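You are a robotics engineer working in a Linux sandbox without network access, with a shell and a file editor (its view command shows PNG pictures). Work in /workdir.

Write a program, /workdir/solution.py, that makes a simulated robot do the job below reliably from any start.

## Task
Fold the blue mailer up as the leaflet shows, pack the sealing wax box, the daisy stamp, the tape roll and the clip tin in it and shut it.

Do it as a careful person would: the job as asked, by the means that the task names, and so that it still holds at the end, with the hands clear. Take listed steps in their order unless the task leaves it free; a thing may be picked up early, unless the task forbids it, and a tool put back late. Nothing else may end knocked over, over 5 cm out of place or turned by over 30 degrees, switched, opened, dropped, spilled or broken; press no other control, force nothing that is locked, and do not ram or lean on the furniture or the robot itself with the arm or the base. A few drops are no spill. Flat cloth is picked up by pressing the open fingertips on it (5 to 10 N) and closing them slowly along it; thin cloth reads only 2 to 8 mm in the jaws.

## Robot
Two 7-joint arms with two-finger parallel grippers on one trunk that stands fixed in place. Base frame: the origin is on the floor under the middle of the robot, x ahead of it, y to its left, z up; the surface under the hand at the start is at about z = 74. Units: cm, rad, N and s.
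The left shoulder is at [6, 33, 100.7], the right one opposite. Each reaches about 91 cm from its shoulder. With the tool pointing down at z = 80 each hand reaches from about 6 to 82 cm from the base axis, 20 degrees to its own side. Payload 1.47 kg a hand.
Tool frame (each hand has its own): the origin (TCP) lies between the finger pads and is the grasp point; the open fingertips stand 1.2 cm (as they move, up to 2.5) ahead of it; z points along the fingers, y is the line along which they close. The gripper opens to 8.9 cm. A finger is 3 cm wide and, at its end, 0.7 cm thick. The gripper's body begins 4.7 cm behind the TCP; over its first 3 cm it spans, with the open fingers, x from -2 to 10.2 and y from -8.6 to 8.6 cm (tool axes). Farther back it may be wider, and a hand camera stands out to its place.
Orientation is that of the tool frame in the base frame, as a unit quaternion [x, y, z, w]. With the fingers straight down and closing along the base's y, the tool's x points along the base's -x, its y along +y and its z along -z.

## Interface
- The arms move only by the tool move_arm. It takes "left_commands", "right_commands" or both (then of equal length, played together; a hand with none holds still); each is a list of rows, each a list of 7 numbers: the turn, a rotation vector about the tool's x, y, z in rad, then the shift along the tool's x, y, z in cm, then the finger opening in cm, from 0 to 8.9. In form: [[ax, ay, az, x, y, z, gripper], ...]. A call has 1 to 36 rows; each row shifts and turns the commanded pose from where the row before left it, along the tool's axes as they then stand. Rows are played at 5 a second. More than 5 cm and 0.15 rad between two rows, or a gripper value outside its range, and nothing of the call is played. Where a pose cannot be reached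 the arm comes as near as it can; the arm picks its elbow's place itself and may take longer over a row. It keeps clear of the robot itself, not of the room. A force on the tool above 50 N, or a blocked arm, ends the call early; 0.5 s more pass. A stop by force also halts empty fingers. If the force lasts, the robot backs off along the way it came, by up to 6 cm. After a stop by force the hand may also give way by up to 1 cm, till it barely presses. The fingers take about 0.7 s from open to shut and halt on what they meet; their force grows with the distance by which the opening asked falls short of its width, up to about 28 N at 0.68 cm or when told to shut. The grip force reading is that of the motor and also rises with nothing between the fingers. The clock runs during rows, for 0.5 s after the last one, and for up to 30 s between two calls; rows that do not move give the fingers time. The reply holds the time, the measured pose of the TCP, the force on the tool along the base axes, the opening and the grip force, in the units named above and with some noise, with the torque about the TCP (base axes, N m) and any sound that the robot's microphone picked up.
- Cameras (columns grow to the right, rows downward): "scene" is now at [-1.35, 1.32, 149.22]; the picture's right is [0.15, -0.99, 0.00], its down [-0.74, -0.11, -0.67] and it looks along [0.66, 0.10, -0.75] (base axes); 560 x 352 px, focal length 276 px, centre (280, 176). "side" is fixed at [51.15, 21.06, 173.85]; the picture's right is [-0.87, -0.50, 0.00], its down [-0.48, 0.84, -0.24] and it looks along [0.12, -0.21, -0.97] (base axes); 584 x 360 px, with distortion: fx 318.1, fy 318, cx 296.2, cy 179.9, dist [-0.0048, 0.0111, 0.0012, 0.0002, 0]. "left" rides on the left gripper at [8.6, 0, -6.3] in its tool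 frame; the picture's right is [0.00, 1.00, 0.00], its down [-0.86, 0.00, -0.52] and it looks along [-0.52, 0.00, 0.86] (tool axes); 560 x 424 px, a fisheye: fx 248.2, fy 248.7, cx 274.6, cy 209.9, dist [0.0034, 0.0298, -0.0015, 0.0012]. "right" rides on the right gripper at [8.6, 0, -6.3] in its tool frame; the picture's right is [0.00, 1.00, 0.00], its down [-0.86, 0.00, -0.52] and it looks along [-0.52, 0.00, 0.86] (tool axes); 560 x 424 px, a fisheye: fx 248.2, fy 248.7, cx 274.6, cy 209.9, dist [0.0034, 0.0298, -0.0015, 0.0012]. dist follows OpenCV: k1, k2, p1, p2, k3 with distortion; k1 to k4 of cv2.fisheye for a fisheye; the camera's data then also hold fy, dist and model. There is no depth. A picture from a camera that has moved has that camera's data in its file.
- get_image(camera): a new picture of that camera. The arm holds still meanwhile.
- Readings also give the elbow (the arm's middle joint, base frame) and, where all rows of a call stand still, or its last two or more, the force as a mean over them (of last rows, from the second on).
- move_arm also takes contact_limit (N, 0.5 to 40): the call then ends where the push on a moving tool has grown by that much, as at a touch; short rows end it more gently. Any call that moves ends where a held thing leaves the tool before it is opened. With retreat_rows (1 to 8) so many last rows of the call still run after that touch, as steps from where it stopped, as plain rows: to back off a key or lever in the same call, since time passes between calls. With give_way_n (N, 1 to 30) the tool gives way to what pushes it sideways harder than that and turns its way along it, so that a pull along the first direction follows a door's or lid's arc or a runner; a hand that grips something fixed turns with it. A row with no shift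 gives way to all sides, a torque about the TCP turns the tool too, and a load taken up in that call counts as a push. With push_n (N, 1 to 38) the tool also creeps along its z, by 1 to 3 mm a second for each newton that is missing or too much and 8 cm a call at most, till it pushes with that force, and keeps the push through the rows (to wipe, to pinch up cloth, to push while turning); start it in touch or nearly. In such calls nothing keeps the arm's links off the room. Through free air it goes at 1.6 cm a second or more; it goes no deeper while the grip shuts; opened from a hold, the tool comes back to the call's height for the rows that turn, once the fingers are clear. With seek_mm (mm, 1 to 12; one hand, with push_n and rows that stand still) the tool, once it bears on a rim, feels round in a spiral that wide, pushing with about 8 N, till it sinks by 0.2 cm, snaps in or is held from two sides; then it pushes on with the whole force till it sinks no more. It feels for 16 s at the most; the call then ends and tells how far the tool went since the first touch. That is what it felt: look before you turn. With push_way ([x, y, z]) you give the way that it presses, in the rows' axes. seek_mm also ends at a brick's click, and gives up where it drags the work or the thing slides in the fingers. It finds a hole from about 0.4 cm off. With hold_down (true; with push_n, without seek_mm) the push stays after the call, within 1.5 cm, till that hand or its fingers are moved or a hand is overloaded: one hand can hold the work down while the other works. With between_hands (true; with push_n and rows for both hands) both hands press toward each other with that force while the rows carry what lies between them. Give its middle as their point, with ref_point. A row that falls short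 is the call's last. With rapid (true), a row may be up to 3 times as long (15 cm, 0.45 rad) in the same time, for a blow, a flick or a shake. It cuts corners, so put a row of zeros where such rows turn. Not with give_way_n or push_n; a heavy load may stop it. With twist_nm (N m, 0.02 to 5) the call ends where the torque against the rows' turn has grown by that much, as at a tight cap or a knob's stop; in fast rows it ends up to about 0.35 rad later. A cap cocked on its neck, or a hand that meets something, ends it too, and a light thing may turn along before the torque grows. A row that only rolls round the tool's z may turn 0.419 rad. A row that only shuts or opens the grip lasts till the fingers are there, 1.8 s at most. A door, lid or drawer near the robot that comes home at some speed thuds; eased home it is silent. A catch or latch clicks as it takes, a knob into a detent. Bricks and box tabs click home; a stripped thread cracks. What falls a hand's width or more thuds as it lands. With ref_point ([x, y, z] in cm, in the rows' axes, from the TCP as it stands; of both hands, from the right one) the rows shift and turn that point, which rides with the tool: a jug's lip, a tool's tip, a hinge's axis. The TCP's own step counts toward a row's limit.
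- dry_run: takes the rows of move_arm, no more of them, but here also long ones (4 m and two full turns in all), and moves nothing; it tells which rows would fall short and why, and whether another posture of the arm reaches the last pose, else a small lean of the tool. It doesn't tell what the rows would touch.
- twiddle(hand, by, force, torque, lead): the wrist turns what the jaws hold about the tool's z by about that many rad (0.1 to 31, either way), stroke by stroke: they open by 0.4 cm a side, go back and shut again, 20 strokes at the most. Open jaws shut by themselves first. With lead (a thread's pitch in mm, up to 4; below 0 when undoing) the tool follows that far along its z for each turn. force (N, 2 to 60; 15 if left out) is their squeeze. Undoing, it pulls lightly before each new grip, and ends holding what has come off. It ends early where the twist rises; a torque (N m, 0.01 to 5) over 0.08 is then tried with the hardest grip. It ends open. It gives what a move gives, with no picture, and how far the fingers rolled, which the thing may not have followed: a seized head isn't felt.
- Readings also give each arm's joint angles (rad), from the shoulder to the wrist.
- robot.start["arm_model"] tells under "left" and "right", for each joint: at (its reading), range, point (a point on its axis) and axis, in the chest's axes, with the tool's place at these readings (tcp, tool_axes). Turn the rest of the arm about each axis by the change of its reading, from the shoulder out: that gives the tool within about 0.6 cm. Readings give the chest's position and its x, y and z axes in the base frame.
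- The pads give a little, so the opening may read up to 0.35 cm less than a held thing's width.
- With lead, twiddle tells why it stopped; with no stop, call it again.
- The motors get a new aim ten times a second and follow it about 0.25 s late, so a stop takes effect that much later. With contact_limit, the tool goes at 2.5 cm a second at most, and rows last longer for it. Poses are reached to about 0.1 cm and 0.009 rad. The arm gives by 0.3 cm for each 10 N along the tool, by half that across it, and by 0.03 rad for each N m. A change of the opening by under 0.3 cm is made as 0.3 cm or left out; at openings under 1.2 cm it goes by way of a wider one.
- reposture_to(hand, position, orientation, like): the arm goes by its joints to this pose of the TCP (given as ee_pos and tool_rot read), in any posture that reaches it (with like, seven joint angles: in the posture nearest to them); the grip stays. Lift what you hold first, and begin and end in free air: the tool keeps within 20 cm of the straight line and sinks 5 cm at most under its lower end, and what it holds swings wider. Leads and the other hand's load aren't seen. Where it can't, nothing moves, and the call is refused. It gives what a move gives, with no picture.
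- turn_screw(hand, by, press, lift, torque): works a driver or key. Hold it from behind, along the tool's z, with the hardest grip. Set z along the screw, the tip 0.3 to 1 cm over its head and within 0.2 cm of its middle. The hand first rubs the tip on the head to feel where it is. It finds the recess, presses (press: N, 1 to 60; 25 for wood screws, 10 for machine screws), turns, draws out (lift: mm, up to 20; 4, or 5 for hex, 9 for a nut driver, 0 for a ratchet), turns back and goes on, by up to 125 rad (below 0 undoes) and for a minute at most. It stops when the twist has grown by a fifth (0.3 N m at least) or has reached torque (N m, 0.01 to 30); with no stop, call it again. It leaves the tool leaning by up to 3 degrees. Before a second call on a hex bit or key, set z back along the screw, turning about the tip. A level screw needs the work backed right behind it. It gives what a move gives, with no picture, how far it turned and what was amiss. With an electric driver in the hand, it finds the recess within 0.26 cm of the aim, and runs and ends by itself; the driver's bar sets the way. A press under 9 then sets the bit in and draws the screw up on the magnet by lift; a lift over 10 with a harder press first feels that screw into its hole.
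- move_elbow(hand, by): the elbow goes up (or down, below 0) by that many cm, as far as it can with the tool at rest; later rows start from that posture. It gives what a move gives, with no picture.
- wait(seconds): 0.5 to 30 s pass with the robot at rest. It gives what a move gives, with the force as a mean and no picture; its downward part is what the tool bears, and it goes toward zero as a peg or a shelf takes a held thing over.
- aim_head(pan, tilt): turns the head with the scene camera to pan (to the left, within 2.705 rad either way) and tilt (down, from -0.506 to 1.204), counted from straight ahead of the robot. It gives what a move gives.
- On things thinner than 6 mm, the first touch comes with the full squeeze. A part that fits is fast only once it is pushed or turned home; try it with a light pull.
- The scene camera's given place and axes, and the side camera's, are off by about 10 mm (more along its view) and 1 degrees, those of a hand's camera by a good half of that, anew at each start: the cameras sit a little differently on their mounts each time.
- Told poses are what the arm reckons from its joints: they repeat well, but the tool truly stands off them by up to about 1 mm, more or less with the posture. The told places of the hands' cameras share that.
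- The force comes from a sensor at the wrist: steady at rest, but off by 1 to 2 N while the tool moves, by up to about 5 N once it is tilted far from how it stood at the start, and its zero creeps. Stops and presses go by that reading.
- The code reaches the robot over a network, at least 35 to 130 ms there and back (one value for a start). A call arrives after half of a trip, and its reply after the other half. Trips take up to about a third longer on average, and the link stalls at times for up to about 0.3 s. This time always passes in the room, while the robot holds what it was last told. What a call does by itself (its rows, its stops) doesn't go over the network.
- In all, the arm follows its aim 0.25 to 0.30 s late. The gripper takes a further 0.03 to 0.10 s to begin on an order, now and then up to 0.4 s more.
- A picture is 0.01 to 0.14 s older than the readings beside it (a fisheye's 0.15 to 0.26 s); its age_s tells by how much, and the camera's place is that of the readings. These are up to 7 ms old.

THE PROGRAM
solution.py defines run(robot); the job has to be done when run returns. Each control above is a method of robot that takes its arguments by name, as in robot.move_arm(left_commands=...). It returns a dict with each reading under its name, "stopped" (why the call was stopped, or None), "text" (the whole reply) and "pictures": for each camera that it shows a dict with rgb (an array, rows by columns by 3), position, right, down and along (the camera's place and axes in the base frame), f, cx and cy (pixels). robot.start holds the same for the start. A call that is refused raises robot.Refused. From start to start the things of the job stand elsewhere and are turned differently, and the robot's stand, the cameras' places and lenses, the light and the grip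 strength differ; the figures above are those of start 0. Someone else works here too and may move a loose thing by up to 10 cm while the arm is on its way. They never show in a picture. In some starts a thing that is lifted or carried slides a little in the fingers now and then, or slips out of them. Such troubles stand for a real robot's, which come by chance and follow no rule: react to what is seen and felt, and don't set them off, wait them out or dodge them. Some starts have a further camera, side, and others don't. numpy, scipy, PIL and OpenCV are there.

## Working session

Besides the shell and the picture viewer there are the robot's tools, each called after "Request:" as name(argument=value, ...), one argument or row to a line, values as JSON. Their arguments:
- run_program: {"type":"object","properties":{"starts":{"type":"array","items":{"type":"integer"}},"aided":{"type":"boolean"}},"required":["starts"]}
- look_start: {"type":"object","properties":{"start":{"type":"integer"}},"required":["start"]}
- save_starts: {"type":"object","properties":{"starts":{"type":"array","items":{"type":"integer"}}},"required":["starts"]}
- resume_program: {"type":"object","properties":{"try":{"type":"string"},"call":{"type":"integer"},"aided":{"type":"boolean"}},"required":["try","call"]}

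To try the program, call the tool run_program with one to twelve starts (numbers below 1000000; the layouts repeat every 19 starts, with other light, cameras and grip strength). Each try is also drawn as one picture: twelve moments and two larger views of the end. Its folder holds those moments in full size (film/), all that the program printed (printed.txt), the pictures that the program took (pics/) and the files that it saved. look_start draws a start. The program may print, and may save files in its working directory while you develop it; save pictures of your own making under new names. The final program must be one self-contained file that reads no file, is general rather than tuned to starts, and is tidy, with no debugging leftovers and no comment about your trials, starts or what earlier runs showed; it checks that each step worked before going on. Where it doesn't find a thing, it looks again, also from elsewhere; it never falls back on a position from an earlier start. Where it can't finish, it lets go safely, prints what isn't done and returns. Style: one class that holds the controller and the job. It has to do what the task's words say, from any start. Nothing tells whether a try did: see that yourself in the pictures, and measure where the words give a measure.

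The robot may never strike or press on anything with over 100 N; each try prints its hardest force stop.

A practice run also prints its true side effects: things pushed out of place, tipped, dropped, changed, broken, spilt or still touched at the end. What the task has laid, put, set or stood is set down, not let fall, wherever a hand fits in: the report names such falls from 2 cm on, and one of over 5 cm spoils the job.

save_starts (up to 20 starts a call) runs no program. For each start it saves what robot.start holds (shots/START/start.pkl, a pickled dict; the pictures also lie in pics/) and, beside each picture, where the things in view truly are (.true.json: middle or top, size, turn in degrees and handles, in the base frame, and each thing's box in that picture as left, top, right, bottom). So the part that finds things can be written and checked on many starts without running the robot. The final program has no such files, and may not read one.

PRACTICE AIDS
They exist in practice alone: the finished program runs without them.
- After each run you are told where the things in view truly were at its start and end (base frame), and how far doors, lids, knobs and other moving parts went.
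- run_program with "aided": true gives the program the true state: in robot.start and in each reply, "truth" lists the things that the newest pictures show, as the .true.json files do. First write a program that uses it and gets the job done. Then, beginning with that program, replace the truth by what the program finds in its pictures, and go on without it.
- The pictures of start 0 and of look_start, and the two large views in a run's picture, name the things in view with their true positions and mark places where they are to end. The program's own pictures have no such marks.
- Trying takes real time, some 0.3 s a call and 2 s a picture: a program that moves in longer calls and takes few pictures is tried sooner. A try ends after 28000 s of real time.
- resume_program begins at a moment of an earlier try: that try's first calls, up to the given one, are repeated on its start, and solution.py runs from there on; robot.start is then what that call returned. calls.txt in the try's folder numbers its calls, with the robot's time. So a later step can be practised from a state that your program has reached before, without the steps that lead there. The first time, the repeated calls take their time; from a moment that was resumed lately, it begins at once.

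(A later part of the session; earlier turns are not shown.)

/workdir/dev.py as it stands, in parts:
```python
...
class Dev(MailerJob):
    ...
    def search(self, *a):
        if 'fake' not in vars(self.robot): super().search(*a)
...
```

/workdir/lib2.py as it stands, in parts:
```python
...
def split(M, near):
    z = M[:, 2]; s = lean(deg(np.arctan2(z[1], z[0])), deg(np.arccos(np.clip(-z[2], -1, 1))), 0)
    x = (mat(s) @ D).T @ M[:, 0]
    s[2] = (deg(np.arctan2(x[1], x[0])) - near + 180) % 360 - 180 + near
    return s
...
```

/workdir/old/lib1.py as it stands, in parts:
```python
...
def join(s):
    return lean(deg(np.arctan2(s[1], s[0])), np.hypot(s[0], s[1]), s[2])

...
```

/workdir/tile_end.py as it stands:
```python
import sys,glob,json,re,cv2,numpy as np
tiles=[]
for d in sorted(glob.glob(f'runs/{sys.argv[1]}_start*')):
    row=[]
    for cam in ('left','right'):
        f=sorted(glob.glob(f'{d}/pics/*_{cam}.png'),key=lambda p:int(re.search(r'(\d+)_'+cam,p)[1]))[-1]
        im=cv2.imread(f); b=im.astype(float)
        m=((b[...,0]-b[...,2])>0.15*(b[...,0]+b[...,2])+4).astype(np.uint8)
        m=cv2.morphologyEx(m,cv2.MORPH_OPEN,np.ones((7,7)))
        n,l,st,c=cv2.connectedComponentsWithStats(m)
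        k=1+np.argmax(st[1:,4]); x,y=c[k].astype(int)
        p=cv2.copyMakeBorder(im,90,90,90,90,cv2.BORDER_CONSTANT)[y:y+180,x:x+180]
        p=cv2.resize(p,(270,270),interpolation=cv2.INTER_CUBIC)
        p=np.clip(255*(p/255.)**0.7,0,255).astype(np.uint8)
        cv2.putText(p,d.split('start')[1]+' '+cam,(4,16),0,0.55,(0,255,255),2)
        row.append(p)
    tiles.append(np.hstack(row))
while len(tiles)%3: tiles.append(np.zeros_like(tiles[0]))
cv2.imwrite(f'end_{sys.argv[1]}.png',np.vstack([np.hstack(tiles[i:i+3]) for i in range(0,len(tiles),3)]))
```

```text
truly, parts that move: blue mailer front wall turns from 90 (shut) to 0 (open) degrees: 0 at the start, 0 to 157 on the way, 89.5 at the end; blue mailer right front ear turns from 90 (shut) to 0 (open) degrees: -0 at the start, -57 to 161.2 on the way, 89.5 at the end; blue mailer left front ear turns from 90 (shut) to 0 (open) degrees: -0 at the start, -57 to 164.6 on the way, 89.5 at the end; blue mailer right outer wall turns from 90 (shut) to 0 (open) degrees: -0 at the start, -0 to 90.4 on the way, 89.6 at the end; blue mailer left outer wall turns from 90 (shut) to 0 (open) degrees: -0 at the start, -0 to 90.4 on the way, 89.6 at the end; blue mailer right wall top turns from 90 (shut) to 0 (open) degrees: 0 at the start, 0 to 102.7 on the way, 88.6 at the end; blue mailer right inner wall turns from 90 (shut) to 0 (open) degrees: 0 at the start, 0 to 105.7 on the way, 91.5 at the end; blue mailer left wall top turns from 90 (shut) to 0 (open) degrees: 0 at the start, 0 to 102.4 on the way, 88 at the end
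The mailer is folded, packed and shut.

start 290017: the program ran to its end; ended at 696 s after 362 calls; force stops 0; side effects: none; picture: runs/076_start290017/film.png
truly, at the start (base frame, cm): blue mailer middle [59.1, 21.2, 74.1], turned -69.0 degrees; sealing wax box middle [68.5, -18.8, 75.4], turned -77.0 degrees; blue mailer inside top [59.5, 21.4, 74.2], turned -69.0 degrees; daisy stamp middle [57.8, -11.2, 75.5], turned -170.0 degrees; tape roll middle [65.4, -8.8, 75.4], turned -163.0 degrees; clip tin middle [61.1, -21.7, 75.4], turned -148.0 degrees; blue mailer front wall middle [51.3, 18.2, 74.1], turned to 0.0 degrees (shut 90.0, open 0.0); blue mailer right front ear middle [55.4, 7.7, 74.1], turned to -0.0 degrees (shut 90.0, open 0.0); blue mailer left front ear middle [47.3, 28.8, 74.1], turned to -0.0 degrees (shut 90.0, open 0.0); blue mailer right outer wall middle [63.4, 10.1, 74.1], turned to -0.0 degrees (shut 90.0, open 0.0); blue mailer left outer wall middle [54.8, 32.4, 74.1], turned to -0.0 degrees (shut 90.0, open 0.0); blue mailer right wall top middle [64.5, 7.2, 74.1], turned to 0.0 degrees (shut 90.0, open 0.0); blue mailer left wall top middle [53.7, 35.3, 74.1], turned to 0.0 degrees (shut 90.0, open 0.0); blue mailer right inner wall middle [65.6, 4.4, 74.1], turned to 0.0 degrees (shut 90.0, open 0.0); blue mailer left inner wall middle [52.6, 38.1, 74.1], turned to 0.0 degrees (shut 90.0, open 0.0); blue mailer back wall middle [67.0, 24.3, 74.1], turned to -0.0 degrees (shut 90.0, open 0.0)
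truly, at the end (base frame, cm): blue mailer middle [57.0, 14.9, 74.1], turned -90.0 degrees; sealing wax box middle [57.5, 10.3, 75.2], turned 1.0 degrees; blue mailer inside top [57.4, 14.9, 74.2], turned -90.0 degrees; daisy stamp middle [55.1, 14.4, 75.3], turned -179.0 degrees; tape roll middle [55.0, 19.1, 75.2], turned -163.0 degrees; clip tin middle [59.8, 17.1, 75.2], turned -148.0 degrees; blue mailer right wall top middle [57.0, 6.0, 79.8], turned to 87.7 degrees (shut 90.0, open 0.0); blue mailer left wall top middle [57.1, 23.8, 79.8], turned to 88.7 degrees (shut 90.0, open 0.0); blue mailer right lid wing middle [56.9, 6.8, 77.5], turned to 93.8 degrees (shut 90.0, open 0.0); blue mailer right front ear middle [53.8, 6.0, 76.8], turned to 89.5 degrees (shut 90.0, open 0.0); blue mailer left front ear middle [53.9, 23.8, 76.8], turned to 89.5 degrees (shut 90.0, open 0.0); blue mailer left lid wing middle [57.0, 23.0, 77.5], turned to 93.4 degrees (shut 90.0, open 0.0); blue mailer right outer wall middle [57.0, 5.8, 77.0], turned to 89.6 degrees (shut 90.0, open 0.0); blue mailer left outer wall middle [57.1, 24.0, 77.0], turned to 89.5 degrees (shut 90.0, open 0.0); blue mailer right inner wall middle [57.0, 6.2, 77.0], turned to 92.5 degrees (shut 90.0, open 0.0); blue mailer left inner wall middle [57.1, 23.5, 77.0], turned to 90.6 degrees (shut 90.0, open 0.0)
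truly, parts that move: blue mailer front wall turns from 90 (shut) to 0 (open) degrees: 0 at the start, 0 to 159.8 on the way, 89.4 at the end; blue mailer right front ear turns from 90 (shut) to 0 (open) degrees: -0 at the start, -67.2 to 162.6 on the way, 89.5 at the end; blue mailer left front ear turns from 90 (shut) to 0 (open) degrees: -0 at the start, -67.2 to 164.2 on the way, 89.5 at the end; blue mailer right outer wall turns from 90 (shut) to 0 (open) degrees: -0 at the start, -0 to 90.4 on the way, 89.6 at the end; blue mailer left outer wall turns from 90 (shut) to 0 (open) degrees: -0 at the start, -0 to 90.4 on the way, 89.5 at the end; blue mailer right wall top turns from 90 (shut) to 0 (open) degrees: 0 at the start, 0 to 102.6 on the way, 87.7 at the end; blue mailer left wall top turns from 90 (shut) to 0 (open) degrees: 0 at the start, 0 to 102.9 on the way, 88.7 at the end; blue mailer right inner wall turns from 90 (shut) to 0 (open) degrees: 0 at the start, 0 to 105.5 on the way, 92.5 at the end
The mailer is folded, packed and shut.

start 512345: the program ran to its end; ended at 715 s after 359 calls; force stops 0; side effects: none; picture: runs/076_start512345/film.png
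truly, at the start (base frame, cm): blue mailer middle [63.9, 24.8, 74.1], turned -93.0 degrees; sealing wax box middle [68.3, -6.1, 75.4], turned -4.0 degrees; blue mailer inside top [64.3, 24.8, 74.2], turned -93.0 degrees; daisy stamp middle [57.8, -14.1, 75.5], turned -97.0 degrees; tape roll middle [57.8, -6.1, 75.4], turned -90.0 degrees; clip tin middle [68.8, -14.1, 75.4], turned -75.0 degrees; gift tray middle [63.8, -10.1, 74.6], turned -90.0 degrees; blue mailer front wall middle [55.5, 25.3, 74.1], turned to 0.0 degrees (shut 90.0, open 0.0); blue mailer right front ear middle [55.0, 14.0, 74.1], turned to -0.0 degrees (shut 90.0, open 0.0); blue mailer right inner wall middle [62.9, 6.8, 74.1], turned to 0.0 degrees (shut 90.0, open 0.0); blue mailer left front ear middle [56.3, 36.6, 74.1], turned to -0.0 degrees (shut 90.0, open 0.0); blue mailer right wall top middle [63.1, 9.8, 74.1], turned to 0.0 degrees (shut 90.0, open 0.0); blue mailer right outer wall middle [63.3, 12.9, 74.1], turned to -0.0 degrees (shut 90.0, open 0.0); blue mailer left outer wall middle [64.6, 36.8, 74.1], turned to -0.0 degrees (shut 90.0, open 0.0); blue mailer left wall top middle [64.7, 39.8, 74.1], turned to 0.0 degrees (shut 90.0, open 0.0); blue mailer right back ear middle [71.6, 13.1, 74.1], turned to 0.0 degrees (shut 90.0, open 0.0)
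truly, at the end (base frame, cm): blue mailer middle [57.1, 16.9, 74.1], turned -90.0 degrees; sealing wax box middle [57.2, 12.3, 75.2], turned 1.0 degrees; blue mailer inside top [57.5, 16.9, 74.2], turned -90.0 degrees; daisy stamp middle [54.8, 16.1, 75.3], turned 1.0 degrees; tape roll middle [54.6, 21.0, 75.2], turned -90.0 degrees; clip tin middle [59.4, 19.2, 75.2], turned -75.0 degrees; blue mailer left wall top middle [57.1, 25.8, 79.8], turned to 88.1 degrees (shut 90.0, open 0.0); blue mailer right wall top middle [57.0, 8.0, 79.8], turned to 88.2 degrees (shut 90.0, open 0.0); blue mailer left front ear middle [53.9, 25.8, 76.8], turned to 89.5 degrees (shut 90.0, open 0.0); blue mailer left lid wing middle [57.0, 24.9, 77.5], turned to 95.4 degrees (shut 90.0, open 0.0); blue mailer right front ear middle [53.9, 8.0, 76.8], turned to 89.5 degrees (shut 90.0, open 0.0); blue mailer right lid wing middle [57.0, 8.8, 77.5], turned to 93.9 degrees (shut 90.0, open 0.0); blue mailer left outer wall middle [57.1, 26.0, 77.0], turned to 89.5 degrees (shut 90.0, open 0.0); blue mailer right outer wall middle [57.0, 7.8, 77.0], turned to 89.5 degrees (shut 90.0, open 0.0); blue mailer left inner wall middle [57.1, 25.5, 77.0], turned to 91.2 degrees (shut 90.0, open 0.0); blue mailer right inner wall middle [57.0, 8.3, 77.0], turned to 91.2 degrees (shut 90.0, open 0.0)
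truly, parts that move: blue mailer front wall turns from 90 (shut) to 0 (open) degrees: 0 at the start, 0 to 157.6 on the way, 89.4 at the end; blue mailer right front ear turns from 90 (shut) to 0 (open) degrees: -0 at the start, -59 to 165 on the way, 89.5 at the end; blue mailer right inner wall turns from 90 (shut) to 0 (open) degrees: 0 at the start, 0 to 106.4 on the way, 91.2 at the end; blue mailer left front ear turns from 90 (shut) to 0 (open) degrees: -0 at the start, -59 to 167.5 on the way, 89.5 at the end; blue mailer right wall top turns from 90 (shut) to 0 (open) degrees: 0 at the start, 0 to 101.5 on the way, 88.2 at the end; blue mailer right outer wall turns from 90 (shut) to 0 (open) degrees: -0 at the start, -0 to 90.4 on the way, 89.5 at the end; blue mailer left outer wall turns from 90 (shut) to 0 (open) degrees: -0 at the start, -0 to 90.4 on the way, 89.5 at the end; blue mailer left wall top turns from 90 (shut) to 0 (open) degrees: 0 at the start, 0 to 102.6 on the way, 88.1 at the end
The mailer is folded, packed and shut.

start 987654: the program ran to its end; ended at 699 s after 360 calls; force stops 0; side effects: none; picture: runs/076_start987654/film.png
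truly, at the start (base frame, cm): blue mailer middle [62.1, 28.7, 74.1], turned -80.0 degrees; sealing wax box middle [77.6, -8.6, 75.4], turned -24.0 degrees; blue mailer inside top [62.5, 28.8, 74.2], turned -80.0 degrees; daisy stamp middle [64.9, -12.5, 75.5], turned -117.0 degrees; tape roll middle [67.7, -5.0, 75.4], turned -110.0 degrees; clip tin middle [75.3, -16.3, 75.4], turned -95.0 degrees; blue mailer front wall middle [53.8, 27.2, 74.1], turned to 0.0 degrees (shut 90.0, open 0.0); blue mailer left front ear middle [51.9, 38.4, 74.1], turned to -0.0 degrees (shut 90.0, open 0.0); gift tray middle [72.0, -10.8, 74.6], turned -110.0 degrees; blue mailer right front ear middle [56.0, 16.1, 74.1], turned to -0.0 degrees (shut 90.0, open 0.0); blue mailer left outer wall middle [59.9, 40.5, 74.1], turned to -0.0 degrees (shut 90.0, open 0.0); blue mailer left wall top middle [59.4, 43.5, 74.1], turned to 0.0 degrees (shut 90.0, open 0.0); blue mailer left inner wall middle [58.8, 46.5, 74.1], turned to 0.0 degrees (shut 90.0, open 0.0); blue mailer right outer wall middle [64.3, 17.0, 74.1], turned to -0.0 degrees (shut 90.0, open 0.0); blue mailer back wall middle [70.4, 30.3, 74.1], turned to -0.0 degrees (shut 90.0, open 0.0); blue mailer right wall top middle [64.8, 14.0, 74.1], turned to 0.0 degrees (shut 90.0, open 0.0)
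truly, at the end (base frame, cm): blue mailer middle [62.1, 17.0, 74.1], turned -92.0 degrees; sealing wax box middle [62.1, 12.5, 75.2], turned -2.0 degrees; blue mailer inside top [62.5, 16.9, 74.2], turned -92.0 degrees; daisy stamp middle [60.0, 16.6, 75.3], turned 0.0 degrees; tape roll middle [59.8, 21.1, 75.2], turned -110.0 degrees; clip tin middle [64.7, 19.1, 75.2], turned -98.0 degrees; blue mailer right wall top middle [61.7, 8.1, 79.8], turned to 89.4 degrees (shut 90.0, open 0.0); blue mailer left wall top middle [62.4, 25.8, 79.8], turned to 88.2 degrees (shut 90.0, open 0.0); blue mailer right front ear middle [58.6, 8.2, 76.8], turned to 89.5 degrees (shut 90.0, open 0.0); blue mailer left front ear middle [59.2, 25.9, 76.8], turned to 89.5 degrees (shut 90.0, open 0.0); blue mailer right lid wing middle [61.7, 8.9, 77.5], turned to 95.1 degrees (shut 90.0, open 0.0); blue mailer right outer wall middle [61.7, 7.9, 77.0], turned to 89.6 degrees (shut 90.0, open 0.0); blue mailer left lid wing middle [62.3, 25.1, 77.5], turned to 93.6 degrees (shut 90.0, open 0.0); blue mailer right inner wall middle [61.7, 8.3, 77.0], turned to 90.7 degrees (shut 90.0, open 0.0); blue mailer left outer wall middle [62.4, 26.1, 77.0], turned to 89.6 degrees (shut 90.0, open 0.0); blue mailer left inner wall middle [62.4, 25.6, 77.0], turned to 91.9 degrees (shut 90.0, open 0.0)
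truly, parts that move: blue mailer front wall turns from 90 (shut) to 0 (open) degrees: 0 at the start, 0 to 156.9 on the way, 89.5 at the end; blue mailer left front ear turns from 90 (shut) to 0 (open) degrees: -0 at the start, -56.8 to 162.7 on the way, 89.5 at the end; blue mailer right front ear turns from 90 (shut) to 0 (open) degrees: -0 at the start, -56.8 to 159.4 on the way, 89.5 at the end; blue mailer left outer wall turns from 90 (shut) to 0 (open) degrees: -0 at the start, -0 to 90.4 on the way, 89.6 at the end; blue mailer left wall top turns from 90 (shut) to 0 (open) degrees: 0 at the start, 0 to 102.8 on the way, 88.2 at the end; blue mailer left inner wall turns from 90 (shut) to 0 (open) degrees: 0 at the start, 0 to 105.6 on the way, 91.9 at the end; blue mailer right outer wall turns from 90 (shut) to 0 (open) degrees: -0 at the start, -0 to 90.4 on the way, 89.6 at the end; blue mailer back wall turns from 90 (shut) to 0 (open) degrees: -0 at the start, -0 to 158.1 on the way, 90.7 at the end
The mailer is folded, packed and shut.
```

```bash
cd /workdir && python tile_end.py 076 && for d in runs/075_start* runs/076_start*; do cmp -s $d/solution.py solution.py && s=same || s=DIFFERENT; echo $d $s right_pics=$(ls $d/pics/*_right.png | wc -l) scene_pics=$(ls $d/pics/*_scene.png | wc -l) only_right=$(( $(ls $d/pics/*_right.png | wc -l) - $(ls $d/pics/*_left.png | wc -l) )); done; cut -d' ' -f4- runs/07[56]_start*/calls.txt | sort | uniq -c | sort -rn | head -20
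```

```text
runs/075_start149 same right_pics=37 scene_pics=28 only_right=12
runs/075_start150 same right_pics=40 scene_pics=31 only_right=14
runs/075_start151 same right_pics=38 scene_pics=29 only_right=12
runs/075_start152 same right_pics=38 scene_pics=29 only_right=12
runs/075_start153 same right_pics=39 scene_pics=30 only_right=12
runs/075_start154 same right_pics=40 scene_pics=29 only_right=14
runs/075_start155 same right_pics=38 scene_pics=29 only_right=12
runs/075_start156 same right_pics=40 scene_pics=31 only_right=12
runs/075_start157 same right_pics=37 scene_pics=28 only_right=12
runs/075_start158 same right_pics=38 scene_pics=29 only_right=12
runs/075_start160 same right_pics=39 scene_pics=29 only_right=13
runs/075_start167 same right_pics=39 scene_pics=31 only_right=13
runs/076_start159 same right_pics=47 scene_pics=38 only_right=22
runs/076_start161 same right_pics=38 scene_pics=29 only_right=12
runs/076_start162 same right_pics=40 scene_pics=29 only_right=14
runs/076_start163 same right_pics=38 scene_pics=29 only_right=12
runs/076_start164 same right_pics=38 scene_pics=29 only_right=12
runs/076_start165 same right_pics=37 scene_pics=28 only_right=12
runs/076_start166 same right_pics=38 scene_pics=29 only_right=12
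runs/076_start290017 same right_pics=39 scene_pics=30 only_right=14
runs/076_start50001 same right_pics=38 scene_pics=29 only_right=12
runs/076_start512345 same right_pics=38 scene_pics=29 only_right=12
runs/076_start73412 same right_pics=38 scene_pics=29 only_right=12
runs/076_start987654 same right_pics=38 scene_pics=29 only_right=12
   3299 move_arm
   2190 get_image
   1802 reposture_to
   1388 wait
     24 aim_head
```

View /workdir/end_076.png

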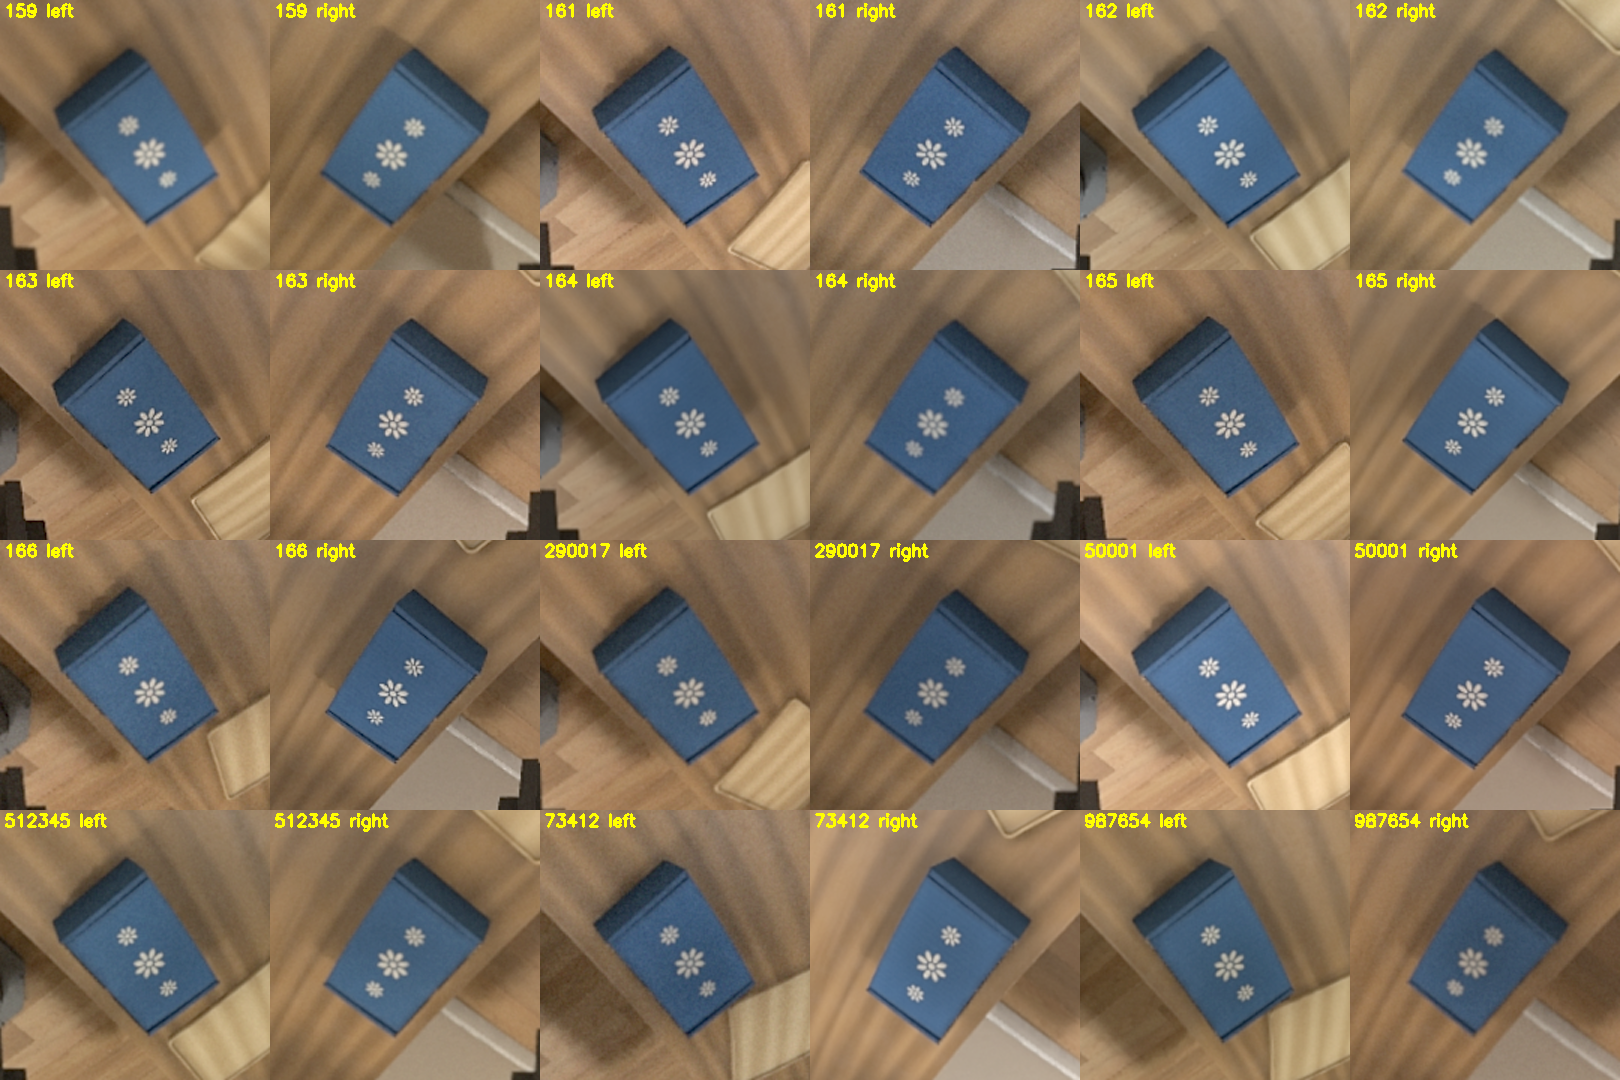

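```bash
cd /workdir && python - <<'E'
import glob,re
for d in ['075_start151','075_start150','075_start154','075_start160','075_start167','076_start159','076_start162','076_start290017']:
    pics=sorted((int(re.search(r'/(\d+)_',p)[1]),re.search(r'_(\w+)\.png',p.split('/')[-1])[1]) for p in glob.glob(f'runs/{d}/pics/*.png'))
    groups=[]
    for n,c in pics:
        if groups and n-groups[-1][-1][0]==1: groups[-1].append((n,c))
        else: groups.append([(n,c)])
    print(d,' '.join(f"{g[0][0]}{''.join(c[0].upper() for _,c in g)}" for g in groups))
E
```

```text
075_start151 75L 75L 75L 75L 75L 75L 75L 75L 75L 75L 75L 75L 75L 75L 75L 75L 75L 75L 75L 75L 75L 75L 75L 75L 75L 75L 75R 75R 75R 75R 75R 75R 75R 75R 75R 75R 75R 75R 75R 75R 75R 75R 75R 75R 75R 75R 75R 75R 75R 75R 75R 75R 75R 75R 75R 75R 75R 75R 75R 75R 75R 75R 75R 75R 75S 75S 75S 75S 75S 75S 75S 75S 75S 75S 75S 75S 75S 75S 75S 75S 75S 75S 75S 75S 75S 75S 75S 75S 75S 75S 75S 75S 75S 75S
075_start150 75L 75L 75L 75L 75L 75L 75L 75L 75L 75L 75L 75L 75L 75L 75L 75L 75L 75L 75L 75L 75L 75L 75L 75L 75L 75L 75R 75R 75R 75R 75R 75R 75R 75R 75R 75R 75R 75R 75R 75R 75R 75R 75R 75R 75R 75R 75R 75R 75R 75R 75R 75R 75R 75R 75R 75R 75R 75R 75R 75R 75R 75R 75R 75R 75R 75R 75S 75S 75S 75S 75S 75S 75S 75S 75S 75S 75S 75S 75S 75S 75S 75S 75S 75S 75S 75S 75S 75S 75S 75S 75S 75S 75S 75S 75S 75S 75S 75S
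075_start154 75L 75L 75L 75L 75L 75L 75L 75L 75L 75L 75L 75L 75L 75L 75L 75L 75L 75L 75L 75L 75L 75L 75L 75L 75L 75L 75R 75R 75R 75R 75R 75R 75R 75R 75R 75R 75R 75R 75R 75R 75R 75R 75R 75R 75R 75R 75R 75R 75R 75R 75R 75R 75R 75R 75R 75R 75R 75R 75R 75R 75R 75R 75R 75R 75R 75R 75S 75S 75S 75S 75S 75S 75S 75S 75S 75S 75S 75S 75S 75S 75S 75S 75S 75S 75S 75S 75S 75S 75S 75S 75S 75S 75S 75S 75S 75S
075_start160 75L 75L 75L 75L 75L 75L 75L 75L 75L 75L 75L 75L 75L 75L 75L 75L 75L 75L 75L 75L 75L 75L 75L 75L 75L 75L 75R 75R 75R 75R 75R 75R 75R 75R 75R 75R 75R 75R 75R 75R 75R 75R 75R 75R 75R 75R 75R 75R 75R 75R 75R 75R 75R 75R 75R 75R 75R 75R 75R 75R 75R 75R 75R 75R 75R 75S 75S 75S 75S 75S 75S 75S 75S 75S 75S 75S 75S 75S 75S 75S 75S 75S 75S 75S 75S 75S 75S 75S 75S 75S 75S 75S 75S 75S 75S
075_start167 75L 75L 75L 75L 75L 75L 75L 75L 75L 75L 75L 75L 75L 75L 75L 75L 75L 75L 75L 75L 75L 75L 75L 75L 75L 75L 75R 75R 75R 75R 75R 75R 75R 75R 75R 75R 75R 75R 75R 75R 75R 75R 75R 75R 75R 75R 75R 75R 75R 75R 75R 75R 75R 75R 75R 75R 75R 75R 75R 75R 75R 75R 75R 75R 75R 75S 75S 75S 75S 75S 75S 75S 75S 75S 75S 75S 75S 75S 75S 75S 75S 75S 75S 75S 75S 75S 75S 75S 75S 75S 75S 75S 75S 75S 75S 75S 75S
076_start159 76L 76L 76L 76L 76L 76L 76L 76L 76L 76L 76L 76L 76L 76L 76L 76L 76L 76L 76L 76L 76L 76L 76L 76L 76L 76R 76R 76R 76R 76R 76R 76R 76R 76R 76R 76R 76R 76R 76R 76R 76R 76R 76R 76R 76R 76R 76R 76R 76R 76R 76R 76R 76R 76R 76R 76R 76R 76R 76R 76R 76R 76R 76R 76R 76R 76R 76R 76R 76R 76R 76R 76R 76S 76S 76S 76S 76S 76S 76S 76S 76S 76S 76S 76S 76S 76S 76S 76S 76S 76S 76S 76S 76S 76S 76S 76S 76S 76S 76S 76S 76S 76S 76S 76S 76S 76S 76S 76S 76S 76S 76S
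076_start162 76L 76L 76L 76L 76L 76L 76L 76L 76L 76L 76L 76L 76L 76L 76L 76L 76L 76L 76L 76L 76L 76L 76L 76L 76L 76L 76R 76R 76R 76R 76R 76R 76R 76R 76R 76R 76R 76R 76R 76R 76R 76R 76R 76R 76R 76R 76R 76R 76R 76R 76R 76R 76R 76R 76R 76R 76R 76R 76R 76R 76R 76R 76R 76R 76R 76R 76S 76S 76S 76S 76S 76S 76S 76S 76S 76S 76S 76S 76S 76S 76S 76S 76S 76S 76S 76S 76S 76S 76S 76S 76S 76S 76S 76S 76S 76S
076_start290017 76L 76L 76L 76L 76L 76L 76L 76L 76L 76L 76L 76L 76L 76L 76L 76L 76L 76L 76L 76L 76L 76L 76L 76L 76L 76R 76R 76R 76R 76R 76R 76R 76R 76R 76R 76R 76R 76R 76R 76R 76R 76R 76R 76R 76R 76R 76R 76R 76R 76R 76R 76R 76R 76R 76R 76R 76R 76R 76R 76R 76R 76R 76R 76R 76S 76S 76S 76S 76S 76S 76S 76S 76S 76S 76S 76S 76S 76S 76S 76S 76S 76S 76S 76S 76S 76S 76S 76S 76S 76S 76S 76S 76S 76S 76S
```

```bash
cd /workdir && python - <<'E'
import os
for d in ['075_start151','075_start150','075_start154','075_start160','075_start167','076_start159','076_start162','076_start290017']:
    pics=sorted((int(f.split('_')[0]),f.split('_')[1][0].upper()) for f in os.listdir(f'runs/{d}/pics') if f.endswith('.png'))
    groups=[]
    for n,c in pics:
        if groups and n-groups[-1][-1][0]<=1: groups[-1].append((n,c))
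        else: groups.append([(n,c)])
    print(d,' '.join(f"{g[0][0]}{''.join(c for _,c in g)}" for g in groups if g[0][0]<345))
E
```

```text
075_start151 0LRSS 4S 10LR 27LR 34LR 40SLR 46R 50SLR 64SLR 77SLR 107SLR 122SR 126SR 135SR 144SR 158SR 180SL 184SL 193SL 201SL 205SL 222SL 228SLR 233R 237R 243R 249R 252SL 256R 260R 267R 273R 276SL 280R 284R 289R 296R 299SL 303R 307R 312R 319R 322SL 326SLR 339SLR
075_start150 0LRSS 4S 9LR 26LR 33LR 39SLR 45R 49SLR 63SLR 76SLR 106SLR 121SR 125SR 134SR 143SR 151SR 155SR 169SR 190SL 194SL 203SL 211SL 215SL 232SL 238SLR 243R 247R 253R 259R 262SL 266R 270R 275R 282R 285SL 289R 293R 300R 306R 309SL 313R 317R 322R 329R 332SL 336SLR
075_start154 0LRSS 4S 9LR 27LR 34LR 40SLR 46R 50SLR 64SLR 77SLR 108SLR 123SR 127SR 136SR 145SR 159SR 181SL 185SL 194SL 202SL 206SL 223SL 229SLR 234R 238R 244R 250R 253SL 257R 261R 268R 274R 277SL 281R 285R 290R 297R 300SL 304R 308R 312R 316R 322R 328R 331SL 335SLR
075_start160 0LRSS 4S 9LR 26LR 33LR 39SLR 45R 49SLR 63SLR 94SLR 109SR 113SR 122SR 131SR 145SR 167SL 171SL 180SL 189SL 193SL 210SL 216SLR 221R 225R 231R 237R 240SL 244R 248R 254R 260R 263SL 267R 271R 275R 279R 285R 287SL 294R 297SL 301R 305R 310R 317R 320SL 324SLR 337SLR
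075_start167 0LRSS 4S 9LR 26LR 33LR 39SLR 45R 49SLR 63SLR 94SLR 109SR 113SR 122SR 131SR 139SR 143SR 157SR 179SL 183SL 192SL 200SL 204SL 221SL 227SLR 232R 236R 242R 248R 251SL 255R 259R 264R 271R 274SL 278R 282R 287R 289SL 296R 299SL 303R 307R 312R 319R 322SL 326SLR 339SLR
076_start159 0LRSS 4S 10LR 27LR 34LR 40SLR 46R 50SLR 64SLR 95SLR 110SR 114SR 123SR 127SR 135SR 139SR 148SR 157SR 165SR 169SR 177SR 181SR 195SR 203SR 207SR 228SL 232SL 240SL 248SL 252SL 269SL 275SLR 280R 284R 290R 296R 299SL 303R 307R 312R 319R 322SL 326R 330R 335R 342R
076_start162 0LRSS 4S 10LR 27LR 34LR 40SLR 46R 50SLR 64SLR 78SLR 109SLR 124SR 128SR 137SR 146SR 160SR 181SL 185SL 194SL 203SL 207SL 224SL 230SLR 235R 239R 245R 251R 254SL 258R 262R 266R 271R 276R 282R 286SL 290R 294R 299R 306R 309SL 313R 317R 322R 329R 332SL 336SLR
076_start290017 0LRSS 4S 10LR 27LR 34LR 40SLR 46R 50SLR 64SLR 95SLR 110SR 114SR 123SR 127SR 136SR 145SR 159SR 181SL 185SL 194SL 202SL 206SL 224SL 230SLR 235R 239R 245R 251R 254SL 258R 262R 267R 274R 277SL 281R 285R 290R 297R 300SL 304R 308R 313R 320R 323SL 327SLR 340SLR
```

```bash
cd /workdir && python - <<'E'
import cv2,numpy as np
rows=[]
for d,ns in [('075_start154',(304,308,312,316,322)),('075_start160',(267,271,275,279,285)),('076_start162',(258,262,266,271,276)),('075_start167',(278,282,287,296,299))]:
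    row=[]
    for n in ns:
        im=cv2.imread(f'runs/{d}/pics/{n:03d}_right.png')
        if im is None: im=np.zeros((424,560,3),np.uint8)
        im=cv2.resize(im[30:400,90:460],(320,320))
        im=np.clip(255*(im/255.)**0.75,0,255).astype(np.uint8)
        cv2.putText(im,f"{d.split('start')[1]} #{n}",(4,18),0,0.6,(0,255,255),2)
        row.append(im)
    rows.append(np.hstack(row))
cv2.imwrite('retries.png',np.vstack(rows))
E
sed -n '279,298p' runs/075_start154/calls.txt | tr '\n' ';'; echo; sed -n '245,266p' runs/075_start160/calls.txt | tr '\n' ';'; echo; sed -n '236,258p' runs/076_start162/calls.txt | tr '\n' ';'
```

```text
279 563.8 s move_arm;280 565.0 s wait;281 565.1 s get_image;282 568.8 s move_arm;283 570.5 s move_arm;284 576.2 s move_arm;285 577.3 s wait;286 577.5 s get_image;287 579.3 s move_arm;288 582.6 s move_arm;289 584.9 s move_arm;290 586.4 s move_arm;291 587.5 s wait;292 587.6 s get_image;293 590.2 s move_arm;294 591.4 s wait;295 591.5 s get_image;296 591.7 s get_image;297 596.8 s reposture_to;298 598.0 s wait;
245 477.5 s move_arm;246 478.6 s wait;247 478.6 s get_image;248 481.3 s move_arm;249 483.1 s move_arm;250 488.0 s move_arm;251 489.1 s wait;252 489.1 s get_image;253 490.2 s wait;254 490.3 s get_image;255 490.3 s get_image;256 492.2 s move_arm;257 495.0 s move_arm;258 497.2 s move_arm;259 498.6 s move_arm;260 499.7 s wait;261 499.8 s get_image;262 502.2 s move_arm;263 503.2 s wait;264 503.3 s get_image;265 503.4 s get_image;266 504.9 s reposture_to;
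236 484.4 s move_arm;237 486.2 s move_arm;238 493.5 s move_arm;239 494.6 s wait;240 494.8 s get_image;241 496.7 s move_arm;242 500.0 s move_arm;243 502.0 s move_arm;244 503.5 s move_arm;245 504.6 s wait;246 504.8 s get_image;247 508.1 s move_arm;248 509.2 s wait;249 509.4 s get_image;250 509.5 s get_image;251 511.3 s reposture_to;252 512.4 s wait;253 512.5 s get_image;254 517.6 s reposture_to;255 519.5 s move_arm;256 520.6 s wait;257 520.7 s get_image;258 523.5 s move_arm;[ WARN:0@0.231] global loadsave.cpp:275 findDecoder imread_('runs/075_start167/pics/299_right.png'): can't open/read file: check file path/integrity
```

View /workdir/retries.png

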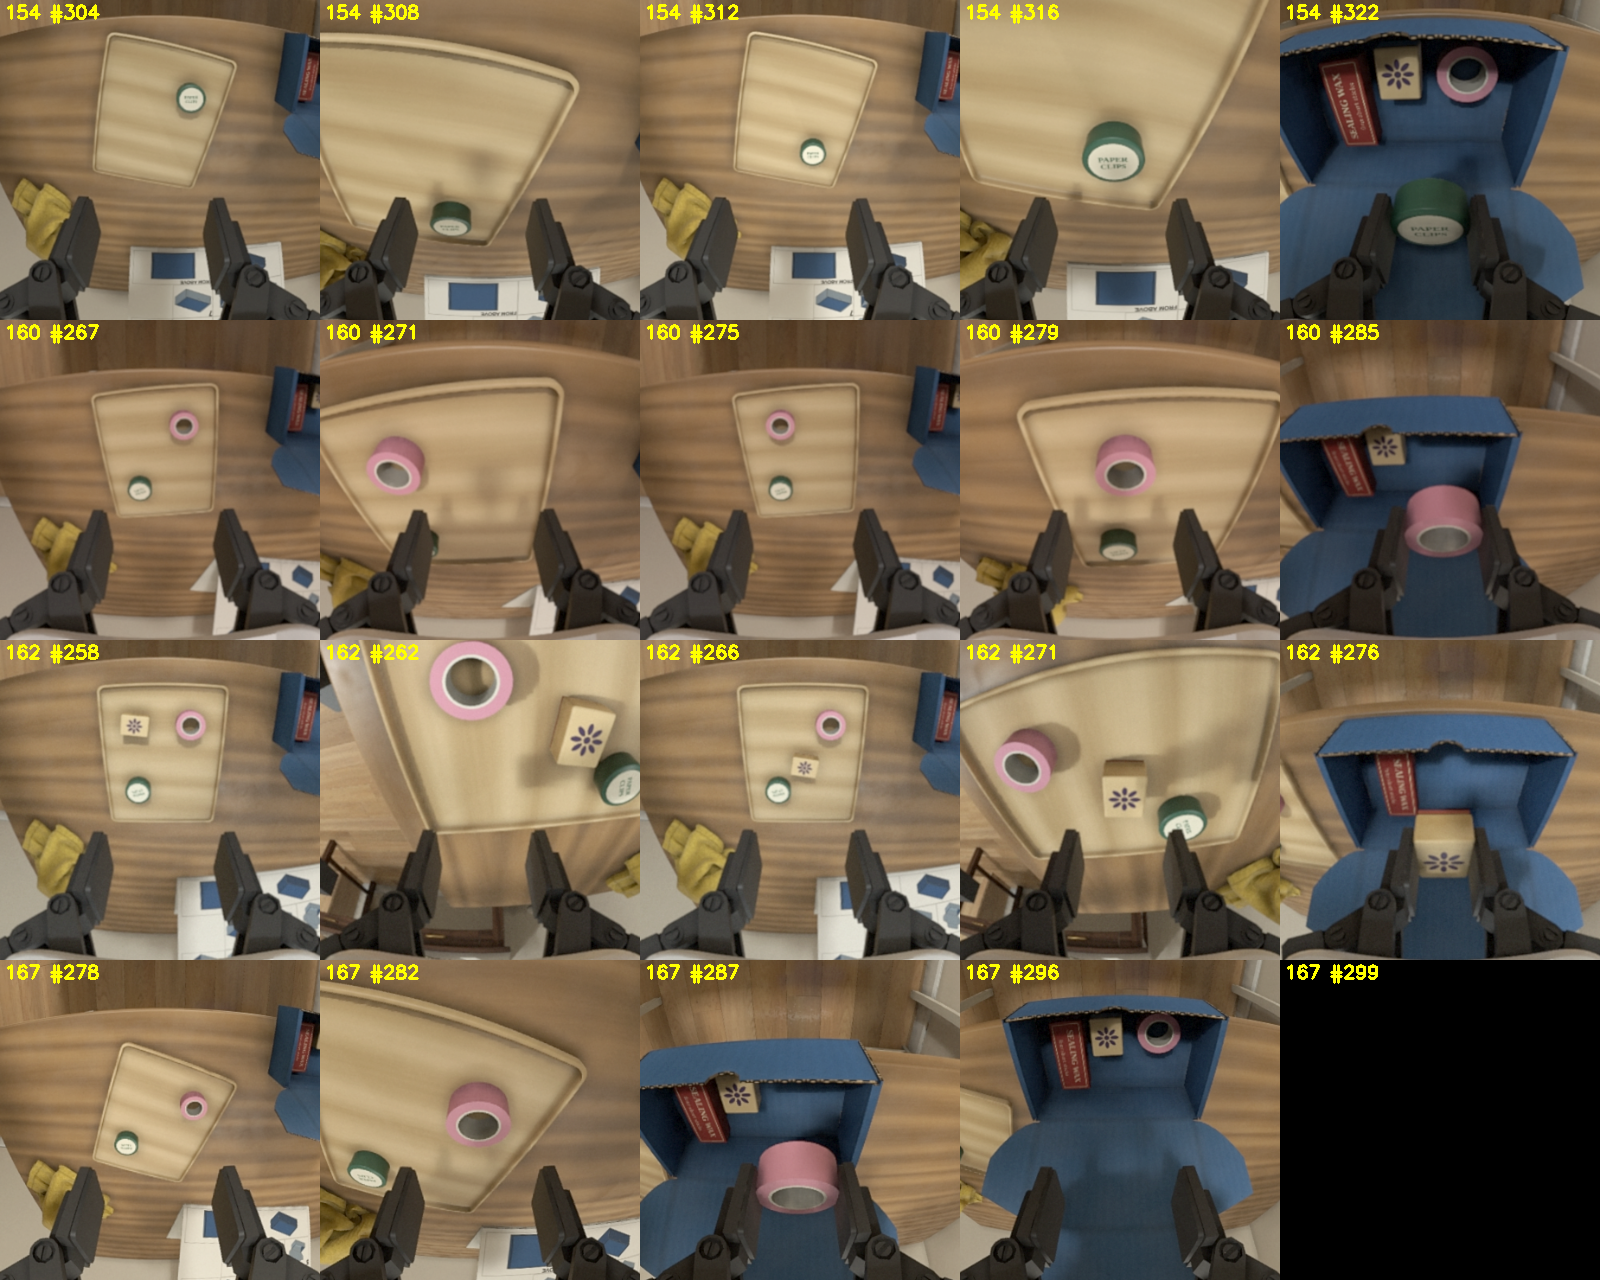

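```bash
cd /workdir && cmp solution.py runs/076_start987654/solution.py && echo "solution.py is the tested file"; grep -nE "open\(|truth|pickle|imwrite|#dev|print\(" solution.py; echo; for d in runs/0[67]*_start*; do if [ -f $d/solution.py ] && ! grep -qE "log\.txt|truth" $d/solution.py; then echo "$(basename $d | cut -c1-3) | $(tail -1 $d/printed.txt | cut -c1-110)"; fi; done | sort | uniq -c
```

```text
solution.py is the tested file
1369:                print(f'Stopped: {problem}. Not done: {", ".join(name for name, _ in steps[number:])}.')
1371:        print('The mailer is folded, packed and shut.')

      1 064 | Stopped: the daisy stamp could not be found. Not done: finding the things, the back wall, the front wall, the 
      1 064 | Stopped: the daisy stamp could not be put into the mailer. Not done: packing, the lid's wings, creasing the li
     10 064 | The mailer is folded, packed and shut.
      1 073 | Stopped: the right arm found no way to its next place. Not done: the right ears, squaring the walls, the right
     11 073 | The mailer is folded, packed and shut.
     12 075 | The mailer is folded, packed and shut.
     12 076 | The mailer is folded, packed and shut.
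```

```bash
cd /workdir && for d in runs/0[0-5]*_start* runs/06[0-3]_start*; do if [ -f $d/solution.py ] && ! grep -qE "log\.txt" $d/solution.py && grep -q "MailerJob" $d/solution.py; then echo "$(basename $d) | $(tail -1 $d/printed.txt | cut -c1-110)"; fi; done | tail -20
```

```text
(no output)
```

```bash
cd /workdir && for d in runs/*_start10[0-9] runs/*_start11[01]; do echo "$(basename $d) dev=$(grep -c 'log\.txt' $d/solution.py) | $(tail -1 $d/printed.txt | cut -c1-100)"; done | sort | head -40
```

```text
062_start100 dev=1 | The mailer is folded, packed and shut.
062_start101 dev=1 | The mailer is folded, packed and shut.
062_start102 dev=1 | The mailer is folded, packed and shut.
062_start103 dev=1 | The mailer is folded, packed and shut.
062_start104 dev=1 | The mailer is folded, packed and shut.
062_start105 dev=1 | The mailer is folded, packed and shut.
062_start106 dev=1 | The mailer is folded, packed and shut.
062_start107 dev=1 | The mailer is folded, packed and shut.
062_start108 dev=1 | The mailer is folded, packed and shut.
062_start109 dev=1 | The mailer is folded, packed and shut.
062_start110 dev=1 | The mailer is folded, packed and shut.
062_start111 dev=1 | The mailer is folded, packed and shut.
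063_start103 dev=1 | The mailer is folded, packed and shut.
074_start100 dev=1 | The mailer is folded, packed and shut.
074_start103 dev=1 | The mailer is folded, packed and shut.
074_start109 dev=1 | The mailer is folded, packed and shut.
```

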